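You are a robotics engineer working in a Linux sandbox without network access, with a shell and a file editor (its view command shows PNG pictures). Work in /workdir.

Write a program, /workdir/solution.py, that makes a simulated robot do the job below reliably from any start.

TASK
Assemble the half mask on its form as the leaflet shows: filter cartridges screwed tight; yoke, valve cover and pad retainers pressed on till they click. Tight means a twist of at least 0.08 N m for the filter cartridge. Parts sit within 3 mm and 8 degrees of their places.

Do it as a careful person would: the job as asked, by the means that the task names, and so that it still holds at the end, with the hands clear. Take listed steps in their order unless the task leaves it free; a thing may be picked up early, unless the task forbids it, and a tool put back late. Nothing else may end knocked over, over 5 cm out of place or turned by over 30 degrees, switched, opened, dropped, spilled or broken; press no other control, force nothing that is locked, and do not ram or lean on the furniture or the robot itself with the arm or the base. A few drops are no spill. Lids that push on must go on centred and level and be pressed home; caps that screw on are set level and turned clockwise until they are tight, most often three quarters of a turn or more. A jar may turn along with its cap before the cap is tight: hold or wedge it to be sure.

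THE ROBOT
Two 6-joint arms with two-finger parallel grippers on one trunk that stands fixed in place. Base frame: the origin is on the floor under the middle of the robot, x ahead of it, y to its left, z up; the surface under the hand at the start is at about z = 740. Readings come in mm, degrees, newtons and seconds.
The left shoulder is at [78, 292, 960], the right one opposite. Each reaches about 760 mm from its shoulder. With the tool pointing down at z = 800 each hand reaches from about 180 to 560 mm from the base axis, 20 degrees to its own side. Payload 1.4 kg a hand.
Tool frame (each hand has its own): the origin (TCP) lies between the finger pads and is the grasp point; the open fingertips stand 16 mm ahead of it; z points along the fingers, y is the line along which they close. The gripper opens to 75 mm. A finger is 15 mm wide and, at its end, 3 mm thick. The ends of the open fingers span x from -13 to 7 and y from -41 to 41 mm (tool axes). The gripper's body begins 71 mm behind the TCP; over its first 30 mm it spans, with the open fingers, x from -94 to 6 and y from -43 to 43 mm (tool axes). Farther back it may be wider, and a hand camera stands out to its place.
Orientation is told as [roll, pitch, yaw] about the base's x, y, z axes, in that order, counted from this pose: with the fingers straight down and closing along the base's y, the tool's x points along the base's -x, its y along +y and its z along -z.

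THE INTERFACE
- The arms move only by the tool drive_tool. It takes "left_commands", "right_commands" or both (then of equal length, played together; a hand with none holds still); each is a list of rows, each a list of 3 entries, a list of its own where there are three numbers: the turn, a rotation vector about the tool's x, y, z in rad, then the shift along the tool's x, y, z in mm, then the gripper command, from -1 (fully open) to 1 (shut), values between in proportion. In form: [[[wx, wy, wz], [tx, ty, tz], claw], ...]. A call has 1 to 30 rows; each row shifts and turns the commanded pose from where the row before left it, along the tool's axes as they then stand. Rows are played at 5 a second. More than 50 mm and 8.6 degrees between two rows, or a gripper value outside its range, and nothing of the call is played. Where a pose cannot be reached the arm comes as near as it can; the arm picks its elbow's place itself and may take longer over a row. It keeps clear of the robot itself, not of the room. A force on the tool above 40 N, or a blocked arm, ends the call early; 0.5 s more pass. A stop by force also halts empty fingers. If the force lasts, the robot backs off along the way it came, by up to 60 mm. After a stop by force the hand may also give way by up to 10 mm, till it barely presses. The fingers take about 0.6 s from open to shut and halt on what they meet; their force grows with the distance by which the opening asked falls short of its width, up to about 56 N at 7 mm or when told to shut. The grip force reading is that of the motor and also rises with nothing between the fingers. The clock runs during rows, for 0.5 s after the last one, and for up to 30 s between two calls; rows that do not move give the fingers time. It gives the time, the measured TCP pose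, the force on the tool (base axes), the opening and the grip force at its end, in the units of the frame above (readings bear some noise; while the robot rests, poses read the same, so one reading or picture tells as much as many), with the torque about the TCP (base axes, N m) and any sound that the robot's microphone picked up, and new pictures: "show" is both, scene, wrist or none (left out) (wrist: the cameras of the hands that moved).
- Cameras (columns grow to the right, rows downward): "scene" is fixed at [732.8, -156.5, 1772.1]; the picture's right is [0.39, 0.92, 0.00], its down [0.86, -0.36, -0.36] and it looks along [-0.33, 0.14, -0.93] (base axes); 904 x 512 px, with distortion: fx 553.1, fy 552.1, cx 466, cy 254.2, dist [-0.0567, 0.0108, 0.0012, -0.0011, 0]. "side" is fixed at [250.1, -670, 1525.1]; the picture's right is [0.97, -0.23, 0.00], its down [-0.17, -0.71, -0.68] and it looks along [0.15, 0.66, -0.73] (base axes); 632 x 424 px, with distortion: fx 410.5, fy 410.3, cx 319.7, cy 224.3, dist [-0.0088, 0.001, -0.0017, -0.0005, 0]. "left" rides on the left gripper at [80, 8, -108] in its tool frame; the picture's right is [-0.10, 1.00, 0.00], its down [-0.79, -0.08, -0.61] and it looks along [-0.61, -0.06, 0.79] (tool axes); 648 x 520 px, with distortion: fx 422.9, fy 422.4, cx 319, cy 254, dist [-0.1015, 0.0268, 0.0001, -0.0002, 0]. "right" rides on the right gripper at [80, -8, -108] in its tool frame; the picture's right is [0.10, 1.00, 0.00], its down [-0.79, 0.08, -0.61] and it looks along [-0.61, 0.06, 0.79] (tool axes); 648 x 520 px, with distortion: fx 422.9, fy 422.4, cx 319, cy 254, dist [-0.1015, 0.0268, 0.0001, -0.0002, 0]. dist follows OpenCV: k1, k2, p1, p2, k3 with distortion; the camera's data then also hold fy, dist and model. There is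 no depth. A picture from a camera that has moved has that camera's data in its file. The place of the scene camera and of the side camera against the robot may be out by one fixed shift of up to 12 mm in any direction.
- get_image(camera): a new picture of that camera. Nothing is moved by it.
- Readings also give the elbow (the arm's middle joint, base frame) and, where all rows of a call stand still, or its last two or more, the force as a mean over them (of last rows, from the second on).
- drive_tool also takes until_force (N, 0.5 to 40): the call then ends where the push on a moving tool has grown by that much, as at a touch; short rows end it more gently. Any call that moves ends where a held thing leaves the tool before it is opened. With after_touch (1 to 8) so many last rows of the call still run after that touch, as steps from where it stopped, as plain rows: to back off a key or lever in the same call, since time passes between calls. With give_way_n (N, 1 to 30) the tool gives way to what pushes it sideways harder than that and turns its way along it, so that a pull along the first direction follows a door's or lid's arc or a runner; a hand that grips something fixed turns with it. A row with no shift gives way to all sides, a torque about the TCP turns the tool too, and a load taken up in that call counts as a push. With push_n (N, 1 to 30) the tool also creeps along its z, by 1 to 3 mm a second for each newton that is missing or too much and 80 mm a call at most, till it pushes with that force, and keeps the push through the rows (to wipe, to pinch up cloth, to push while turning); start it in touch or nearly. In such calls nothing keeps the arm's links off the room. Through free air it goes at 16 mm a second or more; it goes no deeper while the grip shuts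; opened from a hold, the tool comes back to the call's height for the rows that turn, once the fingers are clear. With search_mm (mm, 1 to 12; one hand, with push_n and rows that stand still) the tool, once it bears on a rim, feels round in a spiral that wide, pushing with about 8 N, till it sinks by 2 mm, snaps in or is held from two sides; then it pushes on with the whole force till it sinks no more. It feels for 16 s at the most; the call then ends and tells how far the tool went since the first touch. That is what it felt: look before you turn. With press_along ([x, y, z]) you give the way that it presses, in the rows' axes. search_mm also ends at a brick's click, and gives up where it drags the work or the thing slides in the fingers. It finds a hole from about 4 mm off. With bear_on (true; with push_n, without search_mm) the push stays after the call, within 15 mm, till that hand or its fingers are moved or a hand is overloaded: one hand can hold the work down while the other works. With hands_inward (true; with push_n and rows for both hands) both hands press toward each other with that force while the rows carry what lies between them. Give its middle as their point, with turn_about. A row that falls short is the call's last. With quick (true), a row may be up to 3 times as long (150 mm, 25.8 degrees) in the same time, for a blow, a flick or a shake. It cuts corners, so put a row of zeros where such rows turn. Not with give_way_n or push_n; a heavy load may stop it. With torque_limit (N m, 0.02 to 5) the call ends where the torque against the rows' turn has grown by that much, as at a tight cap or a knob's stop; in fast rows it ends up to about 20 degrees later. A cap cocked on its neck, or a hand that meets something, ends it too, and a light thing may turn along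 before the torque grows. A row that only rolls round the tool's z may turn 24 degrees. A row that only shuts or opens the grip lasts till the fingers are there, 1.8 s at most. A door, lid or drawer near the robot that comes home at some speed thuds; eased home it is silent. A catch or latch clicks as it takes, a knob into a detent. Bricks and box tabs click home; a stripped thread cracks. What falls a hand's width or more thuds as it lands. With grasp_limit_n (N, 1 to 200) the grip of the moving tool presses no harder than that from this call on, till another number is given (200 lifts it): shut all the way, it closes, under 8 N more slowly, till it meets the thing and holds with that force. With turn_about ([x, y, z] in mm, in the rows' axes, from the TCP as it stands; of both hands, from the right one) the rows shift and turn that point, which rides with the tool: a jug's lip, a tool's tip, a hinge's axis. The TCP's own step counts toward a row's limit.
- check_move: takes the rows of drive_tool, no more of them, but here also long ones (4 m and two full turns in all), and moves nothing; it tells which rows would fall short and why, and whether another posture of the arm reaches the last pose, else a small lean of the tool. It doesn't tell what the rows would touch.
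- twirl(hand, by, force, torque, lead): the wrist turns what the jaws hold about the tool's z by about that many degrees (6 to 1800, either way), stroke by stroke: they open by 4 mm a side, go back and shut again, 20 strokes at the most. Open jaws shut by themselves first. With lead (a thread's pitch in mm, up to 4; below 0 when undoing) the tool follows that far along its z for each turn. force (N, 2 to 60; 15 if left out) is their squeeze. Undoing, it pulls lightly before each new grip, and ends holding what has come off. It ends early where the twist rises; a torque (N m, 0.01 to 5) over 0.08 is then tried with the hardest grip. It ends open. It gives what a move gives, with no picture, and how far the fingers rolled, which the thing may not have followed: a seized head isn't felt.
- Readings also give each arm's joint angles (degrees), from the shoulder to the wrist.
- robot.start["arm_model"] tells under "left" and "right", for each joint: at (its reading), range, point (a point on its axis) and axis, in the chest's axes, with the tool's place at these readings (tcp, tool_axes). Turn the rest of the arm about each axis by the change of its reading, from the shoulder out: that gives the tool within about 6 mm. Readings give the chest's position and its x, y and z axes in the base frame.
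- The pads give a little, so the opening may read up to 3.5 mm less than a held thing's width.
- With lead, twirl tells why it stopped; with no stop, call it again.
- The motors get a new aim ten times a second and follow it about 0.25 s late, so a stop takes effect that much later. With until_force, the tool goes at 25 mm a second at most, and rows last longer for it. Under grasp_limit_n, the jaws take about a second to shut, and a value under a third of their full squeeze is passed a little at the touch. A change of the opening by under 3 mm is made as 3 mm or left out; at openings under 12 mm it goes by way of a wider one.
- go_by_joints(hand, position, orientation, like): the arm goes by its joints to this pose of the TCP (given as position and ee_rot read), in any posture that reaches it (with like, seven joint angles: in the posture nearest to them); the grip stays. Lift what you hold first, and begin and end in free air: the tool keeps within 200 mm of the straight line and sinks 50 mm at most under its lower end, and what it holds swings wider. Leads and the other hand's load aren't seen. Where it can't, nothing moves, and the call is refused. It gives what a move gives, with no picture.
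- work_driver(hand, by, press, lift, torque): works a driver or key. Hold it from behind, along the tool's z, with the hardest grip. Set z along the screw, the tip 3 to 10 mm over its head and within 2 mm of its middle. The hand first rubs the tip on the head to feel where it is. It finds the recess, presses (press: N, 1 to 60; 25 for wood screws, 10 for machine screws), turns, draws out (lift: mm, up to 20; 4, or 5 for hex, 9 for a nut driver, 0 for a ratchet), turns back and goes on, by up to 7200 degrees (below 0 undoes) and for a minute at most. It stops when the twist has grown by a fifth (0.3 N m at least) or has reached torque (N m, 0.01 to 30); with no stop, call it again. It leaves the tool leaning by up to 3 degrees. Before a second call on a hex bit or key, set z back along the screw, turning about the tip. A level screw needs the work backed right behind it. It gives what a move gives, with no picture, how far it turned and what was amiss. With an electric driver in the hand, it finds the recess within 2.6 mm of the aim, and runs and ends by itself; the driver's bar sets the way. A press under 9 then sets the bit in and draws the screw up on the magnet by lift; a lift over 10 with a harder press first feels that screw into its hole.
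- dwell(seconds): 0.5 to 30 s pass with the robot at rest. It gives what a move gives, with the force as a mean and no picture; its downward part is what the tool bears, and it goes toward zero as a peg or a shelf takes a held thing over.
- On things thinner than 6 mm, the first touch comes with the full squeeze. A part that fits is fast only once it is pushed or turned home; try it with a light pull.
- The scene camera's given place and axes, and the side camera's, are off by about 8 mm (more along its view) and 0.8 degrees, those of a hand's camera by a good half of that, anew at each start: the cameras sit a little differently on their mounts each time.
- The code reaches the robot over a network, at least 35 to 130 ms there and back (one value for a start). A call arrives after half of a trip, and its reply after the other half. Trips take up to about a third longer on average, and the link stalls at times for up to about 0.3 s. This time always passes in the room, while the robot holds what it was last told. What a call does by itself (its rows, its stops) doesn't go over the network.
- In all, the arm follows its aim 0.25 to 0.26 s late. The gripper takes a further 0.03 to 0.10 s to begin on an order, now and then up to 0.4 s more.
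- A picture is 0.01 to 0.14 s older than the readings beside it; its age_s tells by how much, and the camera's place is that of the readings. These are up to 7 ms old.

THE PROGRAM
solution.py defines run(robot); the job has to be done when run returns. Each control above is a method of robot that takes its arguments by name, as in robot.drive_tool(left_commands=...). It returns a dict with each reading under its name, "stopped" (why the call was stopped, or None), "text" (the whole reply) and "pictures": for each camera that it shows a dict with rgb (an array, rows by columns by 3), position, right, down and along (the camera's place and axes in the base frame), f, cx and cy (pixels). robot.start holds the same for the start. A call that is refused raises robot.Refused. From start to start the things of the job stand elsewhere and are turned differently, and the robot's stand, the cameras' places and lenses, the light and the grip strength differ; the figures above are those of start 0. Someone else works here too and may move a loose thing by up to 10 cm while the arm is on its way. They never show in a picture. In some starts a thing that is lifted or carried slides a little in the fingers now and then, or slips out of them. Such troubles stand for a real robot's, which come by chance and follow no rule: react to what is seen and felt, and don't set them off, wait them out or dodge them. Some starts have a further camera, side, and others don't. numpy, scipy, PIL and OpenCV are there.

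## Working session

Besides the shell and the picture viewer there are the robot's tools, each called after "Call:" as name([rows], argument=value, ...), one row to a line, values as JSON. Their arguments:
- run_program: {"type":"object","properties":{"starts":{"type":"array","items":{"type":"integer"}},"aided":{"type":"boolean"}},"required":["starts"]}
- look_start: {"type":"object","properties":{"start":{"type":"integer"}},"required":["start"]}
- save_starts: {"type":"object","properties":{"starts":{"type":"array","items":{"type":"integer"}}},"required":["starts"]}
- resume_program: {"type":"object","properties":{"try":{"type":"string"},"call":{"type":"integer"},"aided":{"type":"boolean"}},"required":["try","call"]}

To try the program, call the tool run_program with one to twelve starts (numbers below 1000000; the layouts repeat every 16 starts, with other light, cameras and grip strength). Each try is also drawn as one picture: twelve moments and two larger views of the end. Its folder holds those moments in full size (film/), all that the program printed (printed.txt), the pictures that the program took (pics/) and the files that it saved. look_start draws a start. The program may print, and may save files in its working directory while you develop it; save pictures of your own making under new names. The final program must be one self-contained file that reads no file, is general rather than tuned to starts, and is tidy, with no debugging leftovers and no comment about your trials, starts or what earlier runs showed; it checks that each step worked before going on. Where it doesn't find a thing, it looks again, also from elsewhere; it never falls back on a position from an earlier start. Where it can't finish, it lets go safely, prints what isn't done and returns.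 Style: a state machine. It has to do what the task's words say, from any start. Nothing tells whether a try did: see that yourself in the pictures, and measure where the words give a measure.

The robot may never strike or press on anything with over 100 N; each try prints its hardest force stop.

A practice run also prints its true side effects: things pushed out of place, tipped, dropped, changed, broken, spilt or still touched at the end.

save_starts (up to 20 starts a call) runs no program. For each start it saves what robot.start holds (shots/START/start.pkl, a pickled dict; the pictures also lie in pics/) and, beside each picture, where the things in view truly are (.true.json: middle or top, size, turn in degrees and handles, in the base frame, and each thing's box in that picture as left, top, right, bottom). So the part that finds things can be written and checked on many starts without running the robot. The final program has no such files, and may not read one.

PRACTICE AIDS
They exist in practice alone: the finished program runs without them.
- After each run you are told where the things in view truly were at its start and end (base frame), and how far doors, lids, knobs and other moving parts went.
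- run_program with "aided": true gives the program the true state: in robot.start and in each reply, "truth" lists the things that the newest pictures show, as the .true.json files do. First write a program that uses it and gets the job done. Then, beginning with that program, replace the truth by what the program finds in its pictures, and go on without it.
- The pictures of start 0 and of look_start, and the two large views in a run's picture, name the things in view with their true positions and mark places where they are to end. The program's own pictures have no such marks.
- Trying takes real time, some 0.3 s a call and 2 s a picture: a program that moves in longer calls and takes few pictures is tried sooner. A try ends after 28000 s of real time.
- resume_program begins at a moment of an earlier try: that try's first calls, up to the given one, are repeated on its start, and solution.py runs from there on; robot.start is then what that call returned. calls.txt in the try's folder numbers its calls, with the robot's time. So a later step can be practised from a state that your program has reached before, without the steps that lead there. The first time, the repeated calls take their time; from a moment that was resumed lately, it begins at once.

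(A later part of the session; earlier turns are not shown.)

```bash
cd /workdir/dev; sed -n 40,96p src/s10_math.py; cat src/s25_parts.py src/s40_kinematics.py src/s50_map.py
```

```text
def pose(at=(0, 0, 0), turn=np.eye(3)):
    T = np.eye(4)
    T[:3, :3], T[:3, 3] = turn, at
    return T


def upright(at, yaw=0.0):
    return pose(at, rot(Z * yaw * DEG))


def inv(T):
    return pose(-T[:3, :3].T @ T[:3, 3], T[:3, :3].T)


def apply(T, points):
    return np.asarray(points, float) @ T[:3, :3].T + T[:3, 3]


def moved(T, shift):
    return pose(T[:3, 3] + shift, T[:3, :3])


def turned(T, vector, about):
    R = rot(vector)
    return pose(about + R @ (T[:3, 3] - about), R @ T[:3, :3])


def yaw_of(T):
    return np.arctan2(T[1, 0] - T[0, 1], T[0, 0] + T[1, 1]) / DEG


def bearing_of(v):
    return np.arctan2(v[1], v[0]) / DEG


def lean_of(T):
    return np.arccos(np.clip(T[2, 2], -1, 1)) / DEG


def wrap(angle, period=360.0):
    return (angle + period / 2) % period - period / 2


def skew(v):
    return np.array([[0, -v[2], v[1]], [v[2], 0, -v[0]], [-v[1], v[0], 0]])


def better(*options):
    """Of tuples that begin with a score, the one that scores highest."""
    return max(options, key=lambda option: option[0])


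def nearest_rotation(matrix):
    u, _, vt = np.linalg.svd(matrix)
    return u @ vt


# ---------------------------------------------------------------- the parts (origin under the middle, mm)

PORTS = {"left": (2.0, 40.0), "right": (2.0, -40.0), "chin": (-40.0, 0.0)}
LUG = (41.0, 0.0)
PLATE = np.array([95.0, 85.0, 10.0])
UPSLOPE = np.array([0.485, 0.0, 0.875])
OVERTURN = pose(66.4 * Z, np.diag([1.0, -1.0, -1.0]))


def egg(length, width):
    t = np.linspace(0, 2 * np.pi, 96, endpoint=False)
    return np.c_[length * np.cos(t), width * np.sin(t) * (1 - 0.258 * np.cos(t))]


def oval(length, width, z, step=4):
    points = egg(length, width)[::step]
    return np.c_[points, np.full(len(points), z)]


def loft(shape, base, scales, heights):
    """Adds a solid whose sections are scaled copies of `base`, and gives its rings."""
    angles, radii = np.arctan2(base[:, 1], base[:, 0]), np.hypot(*base.T)

    def inside(p):
        limit = np.interp(np.arctan2(p[..., 1], p[..., 0]), angles, radii, period=2 * np.pi)
        scale = np.interp(p[..., 2] + 0.5, heights, scales, left=0, right=0)
        return np.hypot(p[..., 0], p[..., 1]) < limit * scale - 0.6

    shape.solids.append(inside)
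    return np.array([np.c_[base * k, np.full(len(base), z)] for k, z in zip(scales, heights)])


def dome(shape, base, foot, height, squareness):
    t = np.linspace(0, 1.45, 16)
    return loft(shape, base, np.cos(t) ** squareness[0], foot + height * np.sin(t) ** squareness[1])


def facepiece_shape():
    shape, base, u = Shape(), egg(67.2, 57.16), np.linspace(0, 1, 14)
    skirt = loft(shape, base, 1 - 0.112 * u + 0.11 * u * (1 - u), 40.7 * u)
    shape.surface(skirt[1:], "teal")
    shape.loop(skirt[-1], (1, 0.12), (1, 0.12), "teal", out=(0, 1))
    shape.surface(dome(shape, 0.888 * base, 40.7, 14.45, (0.3, 1.15)), "any", weight=0.4)
    for at in PORTS.values():
        shape.tube(19, 30, 58.4, at)
        shape.tube(15, 40, 62.6, at)
        shape.tube(15, 40, 66.4, at, inner=11.2)
        shape.ring(9.48, 62.6, (0, 1), (0, 1), "dark", at, out=(1, 0))
        shape.ring(11.2, 66.63, (0, 1), (-1, 0), "dark", at, out=(1, 0))
        shape.ring(15, 66.4, (0, 1), (1, 0), "any", at)
        shape.ring(18.97, 58.4, (0, 1), (1, 0), "any", at)
        shape.wall(15.03, 62, 66, "any", at)
        shape.wall(19, 46, 58.4, "any", at)
        for (along, across), end, side in itertools.product(((X, Y), (Y, X)), (-1, 1), (-1, 1)):
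            middle = np.array([*at, 62.64]) + across * side * 1.24
            shape.line(middle + along * end * 2.3, middle + along * end * 9, Z, Z, "dark", out=-across * side)
    shape.box((LUG[0] - 3.26, -7.73, 45), (LUG[0] + 3.26, 7.73, 62.1), "any", weight=1.5)
    return shape


def bowl_shape():
    """The facepiece where it lies upside down, like a bowl, and shows the two edges of its rim."""
    shape = facepiece_shape()
    shape.loop(oval(65.5, 55.5, -0.6, 1), (0, -1), (1, 0), "teal")
    shape.loop(oval(62, 52, -0.6, 1), (0, -1), (-1, 0), "teal")
    return shape.warped(OVERTURN[:3, :3], OVERTURN[:3, 3])


def form_shape():
    shape = Shape()
    shape.box((-94.8, -85, 0.6), (94.8, 85, PLATE[2]), "dark", step=2.5)
    rings = dome(shape, egg(61.8, 51.4) + (0.6, 0), PLATE[2], 35.5, (0.39, 0.73))
    shape.surface(rings, "wood")
    shape.loop(rings[0], (1, 0.12), (1, 0.12), "wood", out=(0, -1))
    return shape


def leaflet_shape():
    """A card that leans back from its lower edge."""
    shape, face = Shape(), np.cross(UPSLOPE, Y)
    shape.line(-210 * Y, 210 * Y, face, face, "grey", out=-UPSLOPE, step=6)
    for side in (-Y, Y):
        shape.line(210 * side, 210 * side + 200 * UPSLOPE, face, face, "any", out=side, step=6)
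    return shape


def valve_shape(hue):
    shape = Shape()
    shape.tube(10.4, 0, 0.9)
    shape.tube(4.35, 0, 15.05)
    shape.ring(10.4, 0, (1, 0), (0, -1), hue)
    shape.ring(10.4, 0.9, (1, 0), (0, 1), hue)
    shape.wall(4.45, 3, 14.5, "any")
    shape.ring(4.16, 15.05, (1, 0), (0, 1), "any")
    return shape


def can_shape(radius, height, bevel, hue, rings=()):
    shape = Shape()
    shape.tube(radius, 0, height - bevel)
    shape.wall(radius, 0, height - 2 * bevel, hue)
    shape.ring(radius, 0, (1, 0), (0, -1), hue)
    shape.ring(radius - bevel, height - bevel, (1, 0), (0, 1), hue)
    for inner in rings:
        shape.ring(inner, height, (0, 1), (0, 1), "any", out=(1, 0), weight=0.5)
    return shape


def cartridge_shape():
    shape = Shape()
    shape.tube(18, 0, 11)
    shape.tube(26, 10.2, 31.7)
    shape.tube(28.3, 25, 30)
    shape.tube(26, 10.2, 35.6, inner=22.7)
    shape.ring(20.88, 31.65, (0, 1), (0, 1), "dark", out=(1, 0))
    shape.ring(22.64, 35.8, (0, 1), (-1, 0), "dark", out=(1, 0))
    shape.ring(25.98, 35.8, (0, 1), (1, 0), "any")
    shape.ring(28.7, 30.6, (0, 1), (1, 0), "grey", weight=0.4)
    shape.ring(26, 12.45, (1, 0), (1, 0), "magenta", out=(0, -1))
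    shape.ring(26, 23.35, (1, 0), (1, 0), "magenta", out=(0, 1))
    shape.wall(26.1, 12.45, 23.35, "magenta")
    shape.ring(26.1, 10.2, (1, 0), (0, -1), "any", weight=0.5)
    shape.ring(17.95, 0, (1, 0), (0, -1), "any", weight=0.4)
    return shape


def yoke_shape():
    shape = Shape()
    socket, eyelet = ((12.1, 7.33), (8.4, 3.76), 0), ((5, 9.92), (1.94, 6.95), 2.3)
    for middle, (half, hole, foot) in ((0, socket), (-41, eyelet), (41, eyelet)):
        low, high = (middle - half[0], -half[1], foot), (middle + half[0], half[1], 12.05)
        shape.box(low, high, "dark")
        corners = [np.array([middle + i * hole[0], j * hole[1], 12.05])
                   for i, j in ((-1, -1), (1, -1), (1, 1), (-1, 1))]
        for a, b in zip(corners, corners[1:] + corners[:1]):
            inward = np.cross(Z, unit(b - a))
            shape.line(a, b, Z, inward, "light", out=inward, weight=0.7)
    for end, side, (z, face) in itertools.product((-1, 1), (-1, 1), ((2.7, -Z), (12.0, Z))):
        shape.line((12.1 * end, 5.74 * side, z), (36 * end, 5.74 * side, z), side * Y, face, "dark")
    shape.block((-37, -5.74, 2.7), (37, 5.74, 12))
    return shape


# ---------------------------------------------------------------- the hand (tool frame, mm)

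SIDE = {"left": 1.0, "right": -1.0}
TIP = np.array([7.0, 0.0, 16.0])


def finger_corners(width, side):
    """A finger's corners: outer edge from the base to the tip, then the pad's far edge back to the base."""
    corners = np.array([[7, 24.1, -60], [7.08, 24.08, -51], [7, 7.39, -10.66], [7, 2.69, 16],
                        [7, -0.2, 16], [-6.4, -0.14, 16], [-62.15, 2.26, -50], [-70, 3, -60], [7, 2.7, -60]])
    corners[:, 1] = side * (width / 2 + corners[:, 1])
    return corners


def fingers_shape(hand, width):
    """The outline of the open fingers, by which a hand's camera finds its own place."""
    shape = Shape()
    for side in (-1, 1):
        c = finger_corners(width, side)
        for a, b, share, out in ((2, 1, 0.8, Y), (3, 2, 1, Y), (4, 5, 1, -Y), (5, 6, 0.6, -Y)):
            shape.line(c[a], c[a] + share * (c[b] - c[a]), X, X, "dark", out=out * side, step=1.2)
        shape.line(c[3], c[4], X, X, "dark", out=Z)
    carrier = [(6.5, SIDE[hand] * (width / 2 - inward), -62.08) for inward in (33, 20)]
    shape.line(*carrier, X, X, "dark", out=Z, step=1.2)
    return shape


# ---------------------------------------------------------------- arm geometry

LIMITS = np.array([[-148, 173], [-88, 118], [31, 175], [-88, 88], [2, 178], [-118, 118]], float)
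STIFFNESS = np.array([80.0, 80, 80, 10, 10, 10])  # N m / rad
UPPER_ARM, FOREARM, ELBOW_OFFSET, WRIST, HAND, TCP_OFFSET = 264.0, 245.0, 60.0, 73.9, 166.4, 44.0


def waist(hand):
    return np.array([60.0, 300.0 * SIDE[hand], 960.0])


def chain(hand, q):
    """Tool pose at joint angles q (degrees), with each joint's axis and a point on it."""
    s, (a, b, c, d, e, f) = SIDE[hand], np.multiply(q, DEG)
    out, normal = np.array([np.cos(a), -s * np.sin(a), 0]), np.array([s * np.sin(a), np.cos(a), 0])

    def link(angle):
        return out * np.sin(angle) + Z * np.cos(angle)

    shoulder = waist(hand) + 20 * out
    elbow = shoulder + UPPER_ARM * link(b)
    wrist = elbow + FOREARM * link(b + c) + ELBOW_OFFSET * link(b + c - np.pi / 2)
    ahead, back = link(b + c + d), link(b + c + d + np.pi / 2)
    palm = wrist + WRIST * ahead
    z = ahead * np.sin(e) - s * normal * np.cos(e)
    x = back * np.cos(f) - s * np.cross(z, back) * np.sin(f)
    T = pose(palm + HAND * z + TCP_OFFSET * x, np.c_[x, np.cross(z, x), z])
    axes = np.array([-s * Z, normal, normal, normal, -s * back, -s * z])
    return T, axes, np.array([waist(hand), shoulder, elbow, wrist, palm, palm])


def joints_for(hand, T):
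    """Joint angles for tool poses (any leading shape); NaN where the arm is too short."""
    s, x, z = SIDE[hand], T[..., :3, 0], T[..., :3, 2]
    palm = T[..., :3, 3] - TCP_OFFSET * x - HAND * z - waist(hand)
    bearing = np.arctan2(palm[..., 1], palm[..., 0])
    out = np.stack([np.cos(bearing), np.sin(bearing), 0 * bearing], -1)
    tilt = np.arctan2((z * out).sum(-1), -z[..., 2])
    sideways = np.arcsin(np.clip(z[..., 1] * out[..., 0] - z[..., 0] * out[..., 1], -1, 1))
    r, h = np.hypot(palm[..., 0], palm[..., 1]) - WRIST * np.sin(tilt) - 20, palm[..., 2] + WRIST * np.cos(tilt)
    lower = np.hypot(FOREARM, ELBOW_OFFSET)
    cosine = (r * r + h * h - UPPER_ARM ** 2 - lower ** 2) / (2 * UPPER_ARM * lower)
    bend = np.where(cosine < 1, np.arccos(np.clip(cosine, -1, 1)), np.nan)
    shoulder = np.arctan2(r, h) - np.arctan2(lower * np.sin(bend), UPPER_ARM + lower * np.cos(bend))
    elbow = bend + np.arctan2(ELBOW_OFFSET, FOREARM)
    back = -out * np.cos(tilt)[..., None] - Z * np.sin(tilt)[..., None]
    roll = np.arctan2((np.cross(back, x) * z).sum(-1), (back * x).sum(-1))
    wrist = np.pi - tilt - shoulder - elbow
    return np.stack([-s * bearing, shoulder, elbow, wrist, np.pi / 2 + s * sideways, -s * roll], -1) / DEG


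def slack(q):
    """Degrees to the nearest joint limit; negative where a pose is out of reach.
    The elbow's count less, as a straight arm is unsteady."""
    return np.nan_to_num(np.minimum(q - LIMITS[:, 0], LIMITS[:, 1] - q) * (1, 1, 0.65, 1, 1, 1), nan=-99).min(-1)


# ---------------------------------------------------------------- what is known about the room and the arms

class Map:
    """A Kalman filter over the joints' offsets, the table's height, the scene camera's error and the things' places."""

    OFFSETS = {"left": slice(0, 6), "right": slice(6, 12)}
    SCENE = slice(13, 19)
    SAG = np.array([0, 0.12, 0.04, 1.0, 0.8, 0]) / 100
    PLAY = np.array([0.2, 0.14, 0.14, 0.2, 0.2, 0.25])

    def __init__(self):
        self.state = np.r_[np.tile([0, -1.0, 0, -0.2, 0, 0], 2), 740.0, np.zeros(6)]
        self.cover = np.diag(np.r_[np.tile([1.4, 1.2, 1.3, 2.4, 1.6, 2.7], 2), 2.5, np.repeat((0.8 * DEG, 9), 3)] ** 2)
        self.vantages = {}

    @property
    def table(self):
        return self.state[12]

    def joint_error(self, hand, q):
        """True minus read joint angles: fixed offsets, and the sag under the hand's weight."""
        T, axes, points = chain(hand, q)
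        levers = (axes * np.cross(apply(T, (-35, 0, -120)) - points, -Z)).sum(1)
        return self.state[self.OFFSETS[hand]] + self.SAG * levers

    def add(self):
        """Room for one more thing: x, y, height over the table, yaw."""
        self.state, self.cover = np.pad(self.state, (0, 4)), np.pad(self.cover, (0, 4))
        return slice(len(self.state) - 4, len(self.state))

    def put(self, slot, T, doubt):
        self.state[slot] = (*T[:2, 3], T[2, 3] - self.table, yaw_of(T))
        self.cover[slot], self.cover[:, slot] = 0, 0
        self.cover[slot, slot] = np.diag(np.square(doubt))

    def tie_to_scene(self, slot, camera):
        """A place read from the scene camera's picture shares that camera's error."""
        ray = self.place(slot)[:3, 3] - camera[:3, 3]
        slopes = np.eye(len(self.state))
        slopes[slot, self.SCENE][:2] = (np.eye(3) - np.outer(ray, Z) / ray[2])[:2] @ np.c_[-skew(ray), np.eye(3)]
        self.cover = slopes @ self.cover @ slopes.T

    def loosen(self, slot, doubt):
        self.cover[slot, slot] += np.diag(np.square(doubt))

    def place(self, slot):
        x, y, lift, yaw = self.state[slot]
        return upright((x, y, self.table + lift), yaw)

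    def camera(self, view):
        """Where a hand's camera truly was for a picture."""
        return chain(view.hand, view.q + self.joint_error(view.hand, view.q))[0] @ view.tool

    def predict(self, view, slot):
        """A thing's pose in a hand camera's frame, its covariance, and its slopes against the state."""
        tool, axes, points = chain(view.hand, view.q + self.joint_error(view.hand, view.q))
        back, place = inv(tool @ view.tool), self.place(slot)
        R, T = back[:3, :3], back @ place
        H = np.zeros((6, len(self.state)))
        joints = -DEG * np.vstack([R @ axes.T, R @ np.cross(axes, place[:3, 3] - points).T])
        H[:, self.OFFSETS[view.hand]] = joints
        H[3:, 12] = R @ Z
        H[:, slot] = np.block([[np.zeros((3, 3)), DEG * R[:, 2:]], [R, np.zeros((3, 1))]])
        noise = (joints * self.PLAY) @ (joints * self.PLAY).T + spread(T, 0.3, (0.2, 0.2, 0.1), 0.5, 0.15)
        return T, H @ self.cover @ H.T + noise, H

    def learn(self, view, slot, fit):
        """Take in a fit, unless it is one more of a well known thing from the same place."""
        same_vantage = np.linalg.norm(view.pose[:3, 3] - self.vantages.get(slot.start, 0)) < 30
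        if same_vantage and self.cover[slot, slot][0, 0] < 4:
            return
        self.vantages[slot.start] = view.pose[:3, 3]
        T, S, H = self.predict(view, slot)
        gain = self.cover @ H.T @ np.linalg.inv(S)
        self.state += gain @ difference(fit.T, T)
        self.cover -= gain @ (S - fit.covariance) @ gain.T
```

Call:
run_program(starts=[240,241,242,243,244,245,246,248,249,250,251,252], aided=false)

```text
start 240: the program ran to its end; ended at 1253 s after 786 calls; force stops 0; side effects: none; picture: runs/076_start240/film.png
truly, at the start (base frame, mm): mask facepiece middle [590.0, 153.0, 773.0], turned -89.0 degrees; inlet valve middle [447.0, 154.0, 748.0], turned 134.0 degrees; inlet valve middle [475.0, 327.0, 748.0], turned -105.0 degrees; outlet valve middle [601.0, 333.0, 748.0], turned -16.0 degrees; dust pad middle [479.0, -238.0, 745.0], turned -161.0 degrees; dust pad middle [655.0, -242.0, 745.0], turned -26.0 degrees; valve cover middle [478.0, 404.0, 752.0], turned -105.0 degrees; strap yoke middle [436.0, 254.0, 746.0], turned 157.0 degrees; filter cartridge middle [302.0, 35.0, 758.0], turned 129.0 degrees; pad retainer middle [370.0, -372.0, 747.0], turned -13.0 degrees; filter cartridge middle [317.0, -79.0, 758.0], turned 15.0 degrees; pad retainer middle [554.0, -184.0, 747.0], turned 179.0 degrees; yellow wedge middle [493.0, -609.0, 753.0], turned 180.0 degrees; red wedge middle [475.0, -722.0, 753.0], turned -3.0 degrees; red wedge middle [590.0, -609.0, 753.0], turned 0.0 degrees
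truly, at the end (base frame, mm): mask facepiece middle [554.0, -20.0, 783.0], turned -91.0 degrees; inlet valve middle [555.0, -60.0, 820.0], turned 105.0 degrees; inlet valve middle [557.0, 20.0, 820.0], turned -141.0 degrees; outlet valve middle [515.0, -20.0, 820.0], turned -58.0 degrees; dust pad middle [557.0, 21.0, 844.0], turned -141.0 degrees; dust pad middle [555.0, -60.0, 844.0], turned -7.0 degrees; valve cover middle [514.0, -20.0, 821.0], turned -156.0 degrees; strap yoke middle [595.0, -20.0, 808.0], turned 89.0 degrees; filter cartridge middle [556.0, 20.0, 826.0], turned -72.0 degrees; pad retainer middle [556.0, -60.0, 845.0], turned 27.0 degrees; filter cartridge middle [556.0, -60.0, 826.0], turned 159.0 degrees; pad retainer middle [556.0, 20.0, 845.0], turned -162.0 degrees; yellow wedge middle [493.0, -609.0, 753.0], turned 180.0 degrees

start 241: the program ran to its end; ended at 1351 s after 807 calls; force stops 0; side effects: none; picture: runs/076_start241/film.png
truly, at the start (base frame, mm): mask facepiece middle [506.0, 289.0, 773.0], turned -43.0 degrees; inlet valve middle [543.0, 38.0, 748.0], turned -155.0 degrees; inlet valve middle [643.0, -25.0, 748.0], turned -124.0 degrees; outlet valve middle [573.0, 127.0, 748.0], turned -45.0 degrees; dust pad middle [560.0, -311.0, 745.0], turned -152.0 degrees; dust pad middle [270.0, -260.0, 745.0], turned -14.0 degrees; valve cover middle [272.0, 78.0, 752.0], turned -111.0 degrees; strap yoke middle [624.0, 222.0, 746.0], turned -95.0 degrees; filter cartridge middle [457.0, -241.0, 758.0], turned -162.0 degrees; pad retainer middle [462.0, -346.0, 747.0], turned 83.0 degrees; filter cartridge middle [359.0, -166.0, 758.0], turned -68.0 degrees; pad retainer middle [465.0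, -464.0, 747.0], turned -10.0 degrees; yellow wedge middle [493.0, -709.0, 753.0], turned 180.0 degrees
truly, at the end (base frame, mm): mask facepiece middle [554.0, -120.0, 783.0], turned -91.0 degrees; inlet valve middle [555.0, -160.0, 820.0], turned 179.0 degrees; inlet valve middle [557.0, -81.0, 820.0], turned -110.0 degrees; outlet valve middle [514.0, -119.0, 820.0], turned -69.0 degrees; dust pad middle [556.0, -81.0, 844.0], turned -128.0 degrees; dust pad middle [556.0, -160.0, 844.0], turned 80.0 degrees; valve cover middle [514.0, -119.0, 821.0], turned -156.0 degrees; strap yoke middle [595.0, -121.0, 808.0], turned 90.0 degrees; filter cartridge middle [557.0, -80.0, 826.0], turned 8.0 degrees; pad retainer middle [556.0, -160.0, 845.0], turned 108.0 degrees; filter cartridge middle [556.0, -160.0, 826.0], turned 92.0 degrees; pad retainer middle [557.0, -80.0, 845.0], turned 30.0 degrees
DRAG: the yoke is not where it was

start 242: the program ran to its end; ended at 1392 s after 867 calls; force stops 0; side effects: none; picture: runs/076_start242/film.png
truly, at the start (base frame, mm): mask facepiece middle [633.0, 300.0, 773.0], turned 149.0 degrees; inlet valve middle [327.0, 161.0, 748.0], turned -161.0 degrees; inlet valve middle [446.0, 60.0, 748.0], turned 131.0 degrees; outlet valve middle [335.0, -32.0, 748.0], turned -93.0 degrees; dust pad middle [288.0, -360.0, 745.0], turned -158.0 degrees; dust pad middle [359.0, -157.0, 745.0], turned -48.0 degrees; valve cover middle [373.0, 268.0, 752.0], turned 112.0 degrees; strap yoke middle [429.0, -10.0, 746.0], turned -168.0 degrees; filter cartridge middle [326.0, -487.0, 758.0], turned -140.0 degrees; pad retainer middle [625.0, -466.0, 747.0], turned -179.0 degrees; filter cartridge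 middle [360.0, -580.0, 758.0], turned -178.0 degrees; pad retainer middle [575.0, -328.0, 747.0], turned 55.0 degrees
truly, at the end (base frame, mm): mask facepiece middle [554.0, -120.0, 783.0], turned -91.0 degrees; inlet valve middle [555.0, -159.0, 820.0], turned 147.0 degrees; inlet valve middle [557.0, -81.0, 820.0], turned 104.0 degrees; outlet valve middle [514.0, -119.0, 820.0], turned -121.0 degrees; dust pad middle [555.0, -160.0, 844.0], turned -84.0 degrees; dust pad middle [557.0, -80.0, 844.0], turned -52.0 degrees; valve cover middle [514.0, -119.0, 821.0], turned 4.0 degrees; strap yoke middle [595.0, -121.0, 808.0], turned -90.0 degrees; filter cartridge middle [555.0, -160.0, 826.0], turned 91.0 degrees; pad retainer middle [555.0, -160.0, 845.0], turned -139.0 degrees; filter cartridge middle [557.0, -80.0, 826.0], turned 69.0 degrees; pad retainer middle [557.0, -80.0, 845.0], turned 80.0 degrees
FETCH: the inlet valve is not where it was
SCREW: something is in the hand's way

start 243: the program ran to its end; ended at 1357 s after 837 calls; force stops 0; side effects: none; picture: runs/076_start243/film.png
truly, at the start (base frame, mm): mask facepiece middle [572.0, 56.0, 773.0], turned -156.0 degrees; inlet valve middle [638.0, 265.0, 748.0], turned 142.0 degrees; inlet valve middle [495.0, -227.0, 748.0], turned 132.0 degrees; outlet valve middle [521.0, 258.0, 748.0], turned 155.0 degrees; dust pad middle [389.0, -171.0, 745.0], turned -22.0 degrees; dust pad middle [330.0, -295.0, 745.0], turned -136.0 degrees; valve cover middle [322.0, 153.0, 752.0], turned 65.0 degrees; strap yoke middle [683.0, 183.0, 746.0], turned -162.0 degrees; filter cartridge middle [571.0, -432.0, 758.0], turned -112.0 degrees; pad retainer middle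 [513.0, -299.0, 747.0], turned 121.0 degrees; filter cartridge middle [368.0, -75.0, 758.0], turned -174.0 degrees; pad retainer middle [729.0, -427.0, 747.0], turned -69.0 degrees; yellow wedge middle [493.0, -709.0, 753.0], turned 180.0 degrees
truly, at the end (base frame, mm): mask facepiece middle [554.0, -120.0, 783.0], turned -91.0 degrees; inlet valve middle [556.0, -160.0, 820.0], turned 81.0 degrees; inlet valve middle [558.0, -80.0, 820.0], turned -126.0 degrees; outlet valve middle [515.0, -119.0, 820.0], turned 117.0 degrees; dust pad middle [557.0, -80.0, 844.0], turned -16.0 degrees; dust pad middle [556.0, -159.0, 844.0], turned -113.0 degrees; valve cover middle [514.0, -119.0, 821.0], turned 31.0 degrees; strap yoke middle [595.0, -121.0, 808.0], turned 89.0 degrees; filter cartridge middle [557.0, -80.0, 826.0], turned 108.0 degrees; pad retainer middle [557.0, -80.0, 845.0], turned 143.0 degrees; filter cartridge middle [556.0, -160.0, 826.0], turned -24.0 degrees; pad retainer middle [556.0, -160.0, 845.0], turned -12.0 degrees

start 244: the program ran to its end; ended at 1292 s after 286 calls; force stops 0; side effects: none; picture: runs/076_start244/film.png
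truly, at the start (base frame, mm): mask facepiece middle [514.0, 200.0, 773.0], turned 164.0 degrees; inlet valve middle [670.0, 222.0, 748.0], turned -19.0 degrees; inlet valve middle [364.0, 174.0, 748.0], turned -176.0 degrees; outlet valve middle [526.0, 342.0, 748.0], turned 57.0 degrees; dust pad middle [352.0, 17.0, 745.0], turned -83.0 degrees; dust pad middle [501.0, -179.0, 745.0], turned 177.0 degrees; valve cover middle [579.0, 382.0, 752.0], turned 178.0 degrees; strap yoke middle [757.0, 355.0, 746.0], turned -67.0 degrees; filter cartridge middle [432.0, 52.0, 758.0], turned -171.0 degrees; pad retainer middle [492.0, -420.0, 747.0], turned 139.0 degrees; filter cartridge middle [407.0, -175.0, 758.0], turned -44.0 degrees; pad retainer middle [774.0, -307.0, 747.0], turned 93.0 degrees
truly, at the end (base frame, mm): mask facepiece middle [554.0, -20.0, 783.0], turned -90.0 degrees; inlet valve middle [670.0, 222.0, 748.0], turned -19.0 degrees; inlet valve middle [364.0, 174.0, 748.0], turned -176.0 degrees; outlet valve middle [526.0, 342.0, 748.0], turned 57.0 degrees; dust pad middle [352.0, 17.0, 745.0], turned -83.0 degrees; dust pad middle [501.0, -179.0, 745.0], turned 177.0 degrees; valve cover middle [579.0, 382.0, 752.0], turned 178.0 degrees; strap yoke middle [757.0, 355.0, 746.0], turned -67.0 degrees; filter cartridge middle [432.0, 52.0, 758.0], turned -171.0 degrees; pad retainer middle [492.0, -420.0, 747.0], turned 139.0 degrees; filter cartridge middle [407.0, -175.0, 758.0], turned -44.0 degrees; pad retainer middle [774.0, -307.0, 747.0], turned 93.0 degrees; yellow wedge middle [493.0, -609.0, 753.0], turned 180.0 degrees
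DRAG: the yoke is not where it was
FETCH: the yoke is not where it was
DRAG: the yoke seems to be out of reach
FETCH: the yoke is not where it was
DRAG: the yoke seems to be out of reach
Not done: the yoke is not fitted.
Not done: the outlet valve is not fitted.
Not done: the inlet valve is not fitted.
Not done: the inlet valve is not fitted.
Not done: the valve cover is not fitted.
Not done: the cartridge is not fitted.
Not done: the cartridge is not fitted.
Not done: the dust pad is not fitted.
Not done: the dust pad is not fitted.
Not done: the retainer is not fitted.
Not done: the retainer is not fitted.

start 245: the program ran to its end; ended at 1469 s after 972 calls; force stops 0; side effects: none; picture: runs/076_start245/film.png
truly, at the start (base frame, mm): mask facepiece middle [326.0, 177.0, 773.0], turned -85.0 degrees; inlet valve middle [362.0, 288.0, 748.0], turned 16.0 degrees; inlet valve middle [475.0, 474.0, 748.0], turned -10.0 degrees; outlet valve middle [266.0, 282.0, 748.0], turned 108.0 degrees; dust pad middle [441.0, 37.0, 745.0], turned -65.0 degrees; dust pad middle [491.0, -53.0, 745.0], turned 95.0 degrees; valve cover middle [630.0, 423.0, 752.0], turned -81.0 degrees; strap yoke middle [540.0, 315.0, 746.0], turned 8.0 degrees; filter cartridge middle [618.0, 11.0, 758.0], turned -122.0 degrees; pad retainer middle [422.0, -255.0, 747.0], turned -45.0 degrees; filter cartridge middle [328.0, 55.0, 758.0], turned 41.0 degrees; pad retainer middle [566.0, -236.0, 747.0], turned 31.0 degrees; yellow wedge middle [493.0, -409.0, 753.0], turned 180.0 degrees; red wedge middle [475.0, -522.0, 753.0], turned -3.0 degrees; red wedge middle [590.0, -409.0, 753.0], turned 0.0 degrees; yellow wedge middle [493.0, -635.0, 753.0],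 turned -177.0 degrees
truly, at the end (base frame, mm): mask facepiece middle [554.0, 180.0, 783.0], turned -91.0 degrees; inlet valve middle [556.0, 140.0, 820.0], turned -10.0 degrees; inlet valve middle [557.0, 220.0, 820.0], turned -39.0 degrees; outlet valve middle [514.0, 181.0, 820.0], turned 143.0 degrees; dust pad middle [556.0, 220.0, 844.0], turned -41.0 degrees; dust pad middle [557.0, 140.0, 844.0], turned 116.0 degrees; valve cover middle [514.0, 181.0, 821.0], turned -103.0 degrees; strap yoke middle [595.0, 179.0, 808.0], turned -91.0 degrees; filter cartridge middle [556.0, 140.0, 826.0], turned -47.0 degrees; pad retainer middle [557.0, 220.0, 845.0], turned 61.0 degrees; filter cartridge middle [557.0, 220.0, 826.0], turned -86.0 degrees; pad retainer middle [556.0, 140.0, 845.0], turned 85.0 degrees; yellow wedge middle [493.0, -409.0, 753.0], turned 180.0 degrees; red wedge middle [475.0, -522.0, 753.0], turned -3.0 degrees; yellow wedge middle [493.0, -635.0, 753.0], turned -177.0 degrees; red wedge middle [590.0, -409.0, 753.0], turned 0.0 degrees
The cartridge is not on its seat.
RETAKE: the fingers met the cartridge badly, at 0 mm

start 246: the program ran to its end; ended at 1152 s after 722 calls; force stops 0; side effects: none; picture: runs/076_start246/film.png
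truly, at the start (base frame, mm): mask facepiece middle [584.0, 98.0, 773.0], turned -93.0 degrees; inlet valve middle [474.0, 23.0, 748.0], turned 118.0 degrees; inlet valve middle [416.0, 12.0, 748.0], turned -50.0 degrees; outlet valve middle [517.0, 232.0, 748.0], turned 135.0 degrees; dust pad middle [379.0, -85.0, 745.0], turned 36.0 degrees; dust pad middle [336.0, -224.0, 745.0], turned -86.0 degrees; valve cover middle [344.0, -3.0, 752.0], turned 90.0 degrees; strap yoke middle [325.0, 112.0, 746.0], turned -60.0 degrees; filter cartridge middle [470.0, -255.0, 758.0], turned -6.0 degrees; pad retainer middle [241.0, -309.0, 747.0], turned 74.0 degrees; filter cartridge middle [478.0, -375.0, 758.0], turned 152.0 degrees; pad retainer middle [597.0, -337.0, 747.0], turned 102.0 degrees
truly, at the end (base frame, mm): mask facepiece middle [554.0, -120.0, 783.0], turned -91.0 degrees; inlet valve middle [558.0, -80.0, 820.0], turned 103.0 degrees; inlet valve middle [556.0, -160.0, 820.0], turned -80.0 degrees; outlet valve middle [515.0, -120.0, 820.0], turned 96.0 degrees; dust pad middle [558.0, -80.0, 844.0], turned 34.0 degrees; dust pad middle [555.0, -160.0, 844.0], turned -80.0 degrees; valve cover middle [514.0, -119.0, 821.0], turned 66.0 degrees; strap yoke middle [595.0, -121.0, 808.0], turned -91.0 degrees; filter cartridge middle [556.0, -160.0, 826.0], turned 155.0 degrees; pad retainer middle [556.0, -160.0, 845.0], turned 180.0 degrees; filter cartridge middle [557.0, -80.0, 826.0], turned 7.0 degrees; pad retainer middle [557.0, -80.0, 845.0], turned 132.0 degrees
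FETCH: the inlet valve is not where it was

start 248: the program ran to its end; ended at 1376 s after 855 calls; force stops 0; side effects: none; picture: runs/076_start248/film.png
truly, at the start (base frame, mm): mask facepiece middle [717.0, 336.0, 773.0], turned 65.0 degrees; inlet valve middle [597.0, 337.0, 748.0], turned 170.0 degrees; inlet valve middle [557.0, -199.0, 748.0], turned -86.0 degrees; outlet valve middle [520.0, 314.0, 748.0], turned 155.0 degrees; dust pad middle [486.0, -162.0, 745.0], turned -86.0 degrees; dust pad middle [337.0, -211.0, 745.0], turned 47.0 degrees; valve cover middle [532.0, 428.0, 752.0], turned -58.0 degrees; strap yoke middle [228.0, 97.0, 746.0], turned -140.0 degrees; filter cartridge middle [392.0, -98.0, 758.0], turned -154.0 degrees; pad retainer middle [418.0, -362.0, 747.0], turned 50.0 degrees; filter cartridge middle [375.0, -3.0, 758.0], turned -35.0 degrees; pad retainer middle [716.0, -327.0, 747.0], turned -121.0 degrees; yellow wedge middle [493.0, -609.0, 753.0], turned 180.0 degrees; red wedge middle [590.0, -609.0, 753.0], turned 0.0 degrees; red wedge middle [475.0, -722.0, 753.0], turned -3.0 degrees
truly, at the end (base frame, mm): mask facepiece middle [554.0, -20.0, 783.0], turned -91.0 degrees; inlet valve middle [557.0, 20.0, 820.0], turned 134.0 degrees; inlet valve middle [556.0, -59.0, 820.0], turned -71.0 degrees; outlet valve middle [514.0, -19.0, 820.0], turned 118.0 degrees; dust pad middle [556.0, -59.0, 844.0], turned -82.0 degrees; dust pad middle [557.0, 21.0, 844.0], turned 76.0 degrees; valve cover middle [514.0, -19.0, 821.0], turned -113.0 degrees; strap yoke middle [595.0, -21.0, 808.0], turned -91.0 degrees; filter cartridge middle [556.0, -60.0, 826.0], turned 5.0 degrees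; pad retainer middle [557.0, 20.0, 845.0], turned 87.0 degrees; filter cartridge middle [557.0, 20.0, 826.0], turned 119.0 degrees; pad retainer middle [556.0, -60.0, 845.0], turned -99.0 degrees; yellow wedge middle [493.0, -609.0, 753.0], turned 180.0 degrees

start 249: the program ran to its end; ended at 1275 s after 841 calls; force stops 0; side effects: none; picture: runs/076_start249/film.png
truly, at the start (base frame, mm): mask facepiece middle [576.0, 127.0, 773.0], turned -68.0 degrees; inlet valve middle [415.0, 144.0, 748.0], turned -125.0 degrees; inlet valve middle [480.0, 15.0, 748.0], turned -25.0 degrees; outlet valve middle [540.0, 243.0, 748.0], turned -43.0 degrees; dust pad middle [637.0, -426.0, 745.0], turned -122.0 degrees; dust pad middle [410.0, -184.0, 745.0], turned -63.0 degrees; valve cover middle [451.0, 266.0, 752.0], turned 53.0 degrees; strap yoke middle [569.0, 324.0, 746.0], turned 25.0 degrees; filter cartridge middle [345.0, -32.0, 758.0], turned 30.0 degrees; pad retainer middle [612.0, -332.0, 747.0], turned -14.0 degrees; filter cartridge middle [461.0, -284.0, 758.0], turned 167.0 degrees; pad retainer middle [501.0, -478.0, 747.0], turned 121.0 degrees; yellow wedge middle [493.0, -709.0, 753.0], turned 180.0 degrees
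truly, at the end (base frame, mm): mask facepiece middle [554.0, -120.0, 783.0], turned -91.0 degrees; inlet valve middle [556.0, -159.0, 820.0], turned -161.0 degrees; inlet valve middle [557.0, -80.0, 820.0], turned -32.0 degrees; outlet valve middle [515.0, -119.0, 820.0], turned -81.0 degrees; dust pad middle [556.0, -160.0, 844.0], turned -88.0 degrees; dust pad middle [557.0, -80.0, 844.0], turned -62.0 degrees; valve cover middle [514.0, -119.0, 821.0], turned 13.0 degrees; strap yoke middle [595.0, -121.0, 808.0], turned -90.0 degrees; filter cartridge middle [556.0, -160.0, 826.0], turned 175.0 degrees; pad retainer middle [556.0, -160.0, 845.0], turned -9.0 degrees; filter cartridge middle [557.0, -80.0, 826.0], turned 6.0 degrees; pad retainer middle [557.0, -80.0, 845.0], turned 161.0 degrees

start 250: the program ran to its end; ended at 1311 s after 803 calls; force stops 0; side effects: none; picture: runs/076_start250/film.png
truly, at the start (base frame, mm): mask facepiece middle [548.0, 155.0, 773.0], turned 33.0 degrees; inlet valve middle [468.0, 276.0, 748.0], turned -82.0 degrees; inlet valve middle [350.0, -117.0, 748.0], turned 149.0 degrees; outlet valve middle [413.0, 226.0, 748.0], turned -16.0 degrees; dust pad middle [664.0, -327.0, 745.0], turned -9.0 degrees; dust pad middle [437.0, -296.0, 745.0], turned 98.0 degrees; valve cover middle [333.0, 145.0, 752.0], turned -115.0 degrees; strap yoke middle [623.0, 300.0, 746.0], turned -36.0 degrees; filter cartridge middle [438.0, -179.0, 758.0], turned -155.0 degrees; pad retainer middle [431.0, -397.0, 747.0], turned 144.0 degrees; filter cartridge middle [438.0, -76.0, 758.0], turned 24.0 degrees; pad retainer middle [451.0, -537.0, 747.0], turned 179.0 degrees
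truly, at the end (base frame, mm): mask facepiece middle [554.0, -70.0, 783.0], turned -91.0 degrees; inlet valve middle [556.0, -110.0, 820.0], turned -146.0 degrees; inlet valve middle [557.0, -30.0, 820.0], turned 144.0 degrees; outlet valve middle [515.0, -69.0, 820.0], turned -45.0 degrees; dust pad middle [556.0, -110.0, 844.0], turned 8.0 degrees; dust pad middle [557.0, -31.0, 844.0], turned 128.0 degrees; valve cover middle [514.0, -69.0, 821.0], turned -146.0 degrees; strap yoke middle [595.0, -71.0, 808.0], turned -90.0 degrees; filter cartridge middle [557.0, -30.0, 826.0], turned 30.0 degrees; pad retainer middle [556.0, -110.0, 845.0], turned 173.0 degrees; filter cartridge middle [556.0, -110.0, 826.0], turned -150.0 degrees; pad retainer middle [557.0, -30.0, 845.0], turned -121.0 degrees; yellow wedge middle [493.0, -659.0, 753.0], turned 180.0 degrees

start 251: the program ran to its end; ended at 1242 s after 784 calls; force stops 0; side effects: none; picture: runs/076_start251/film.png
truly, at the start (base frame, mm): mask facepiece middle [697.0, 179.0, 773.0], turned 113.0 degrees; inlet valve middle [464.0, 195.0, 748.0], turned 40.0 degrees; inlet valve middle [630.0, 49.0, 748.0], turned -33.0 degrees; outlet valve middle [475.0, -31.0, 748.0], turned -152.0 degrees; dust pad middle [378.0, -490.0, 745.0], turned -99.0 degrees; dust pad middle [677.0, -515.0, 745.0], turned -138.0 degrees; valve cover middle [370.0, -96.0, 752.0], turned -88.0 degrees; strap yoke middle [448.0, 79.0, 746.0], turned 14.0 degrees; filter cartridge middle [369.0, -586.0, 758.0], turned -81.0 degrees; pad retainer middle [400.0, -281.0, 747.0], turned 78.0 degrees; filter cartridge middle [517.0, -492.0, 758.0], turned -83.0 degrees; pad retainer middle [543.0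, -342.0, 747.0], turned 27.0 degrees
truly, at the end (base frame, mm): mask facepiece middle [554.0, -170.0, 783.0], turned -91.0 degrees; inlet valve middle [556.0, -211.0, 820.0], turned -7.0 degrees; inlet valve middle [558.0, -131.0, 820.0], turned -79.0 degrees; outlet valve middle [515.0, -170.0, 820.0], turned -172.0 degrees; dust pad middle [557.0, -131.0, 844.0], turned -49.0 degrees; dust pad middle [555.0, -211.0, 844.0], turned -160.0 degrees; valve cover middle [514.0, -169.0, 821.0], turned -109.0 degrees; strap yoke middle [595.0, -171.0, 808.0], turned 88.0 degrees; filter cartridge middle [555.0, -210.0, 826.0], turned 142.0 degrees; pad retainer middle [555.0, -210.0, 845.0], turned 78.0 degrees; filter cartridge middle [557.0, -130.0, 826.0], turned 136.0 degrees; pad retainer middle [557.0, -130.0, 845.0], turned 52.0 degrees

start 252: the program ran to its end; ended at 1371 s after 916 calls; force stops 0; side effects: none; picture: runs/076_start252/film.png
truly, at the start (base frame, mm): mask facepiece middle [552.0, 253.0, 773.0], turned -40.0 degrees; inlet valve middle [388.0, 46.0, 748.0], turned 1.0 degrees; inlet valve middle [426.0, -7.0, 748.0], turned 156.0 degrees; outlet valve middle [329.0, 108.0, 748.0], turned 18.0 degrees; dust pad middle [688.0, -478.0, 745.0], turned -120.0 degrees; dust pad middle [654.0, -345.0, 745.0], turned -113.0 degrees; valve cover middle [462.0, 119.0, 752.0], turned -8.0 degrees; strap yoke middle [604.0, 414.0, 746.0], turned -9.0 degrees; filter cartridge middle [606.0, -200.0, 758.0], turned 12.0 degrees; pad retainer middle [501.0, -189.0, 747.0], turned -158.0 degrees; filter cartridge middle [309.0, -245.0, 758.0], turned -3.0 degrees; pad retainer middle [573.0, -333.0, 747.0], turned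 -176.0 degrees; yellow wedge middle [493.0, -609.0, 753.0], turned 180.0 degrees; red wedge middle [475.0, -722.0, 753.0], turned -3.0 degrees; red wedge middle [590.0, -609.0, 753.0], turned 0.0 degrees
truly, at the end (base frame, mm): mask facepiece middle [554.0, -20.0, 783.0], turned -91.0 degrees; inlet valve middle [557.0, 19.0, 820.0], turned 21.0 degrees; inlet valve middle [556.0, -60.0, 820.0], turned 159.0 degrees; outlet valve middle [514.0, -19.0, 820.0], turned 3.0 degrees; dust pad middle [556.0, -59.0, 844.0], turned -74.0 degrees; dust pad middle [558.0, 19.0, 844.0], turned -38.0 degrees; valve cover middle [514.0, -20.0, 821.0], turned -21.0 degrees; strap yoke middle [595.0, -21.0, 808.0], turned -91.0 degrees; filter cartridge middle [557.0, 20.0, 826.0], turned -146.0 degrees; pad retainer middle [556.0, -60.0, 845.0], turned -147.0 degrees; filter cartridge middle [556.0, -60.0, 826.0], turned 148.0 degrees; pad retainer middle [557.0, 20.0, 845.0], turned -146.0 degrees; yellow wedge middle [493.0, -609.0, 753.0], turned 180.0 degrees
OFFER: something is in the hand's way
```

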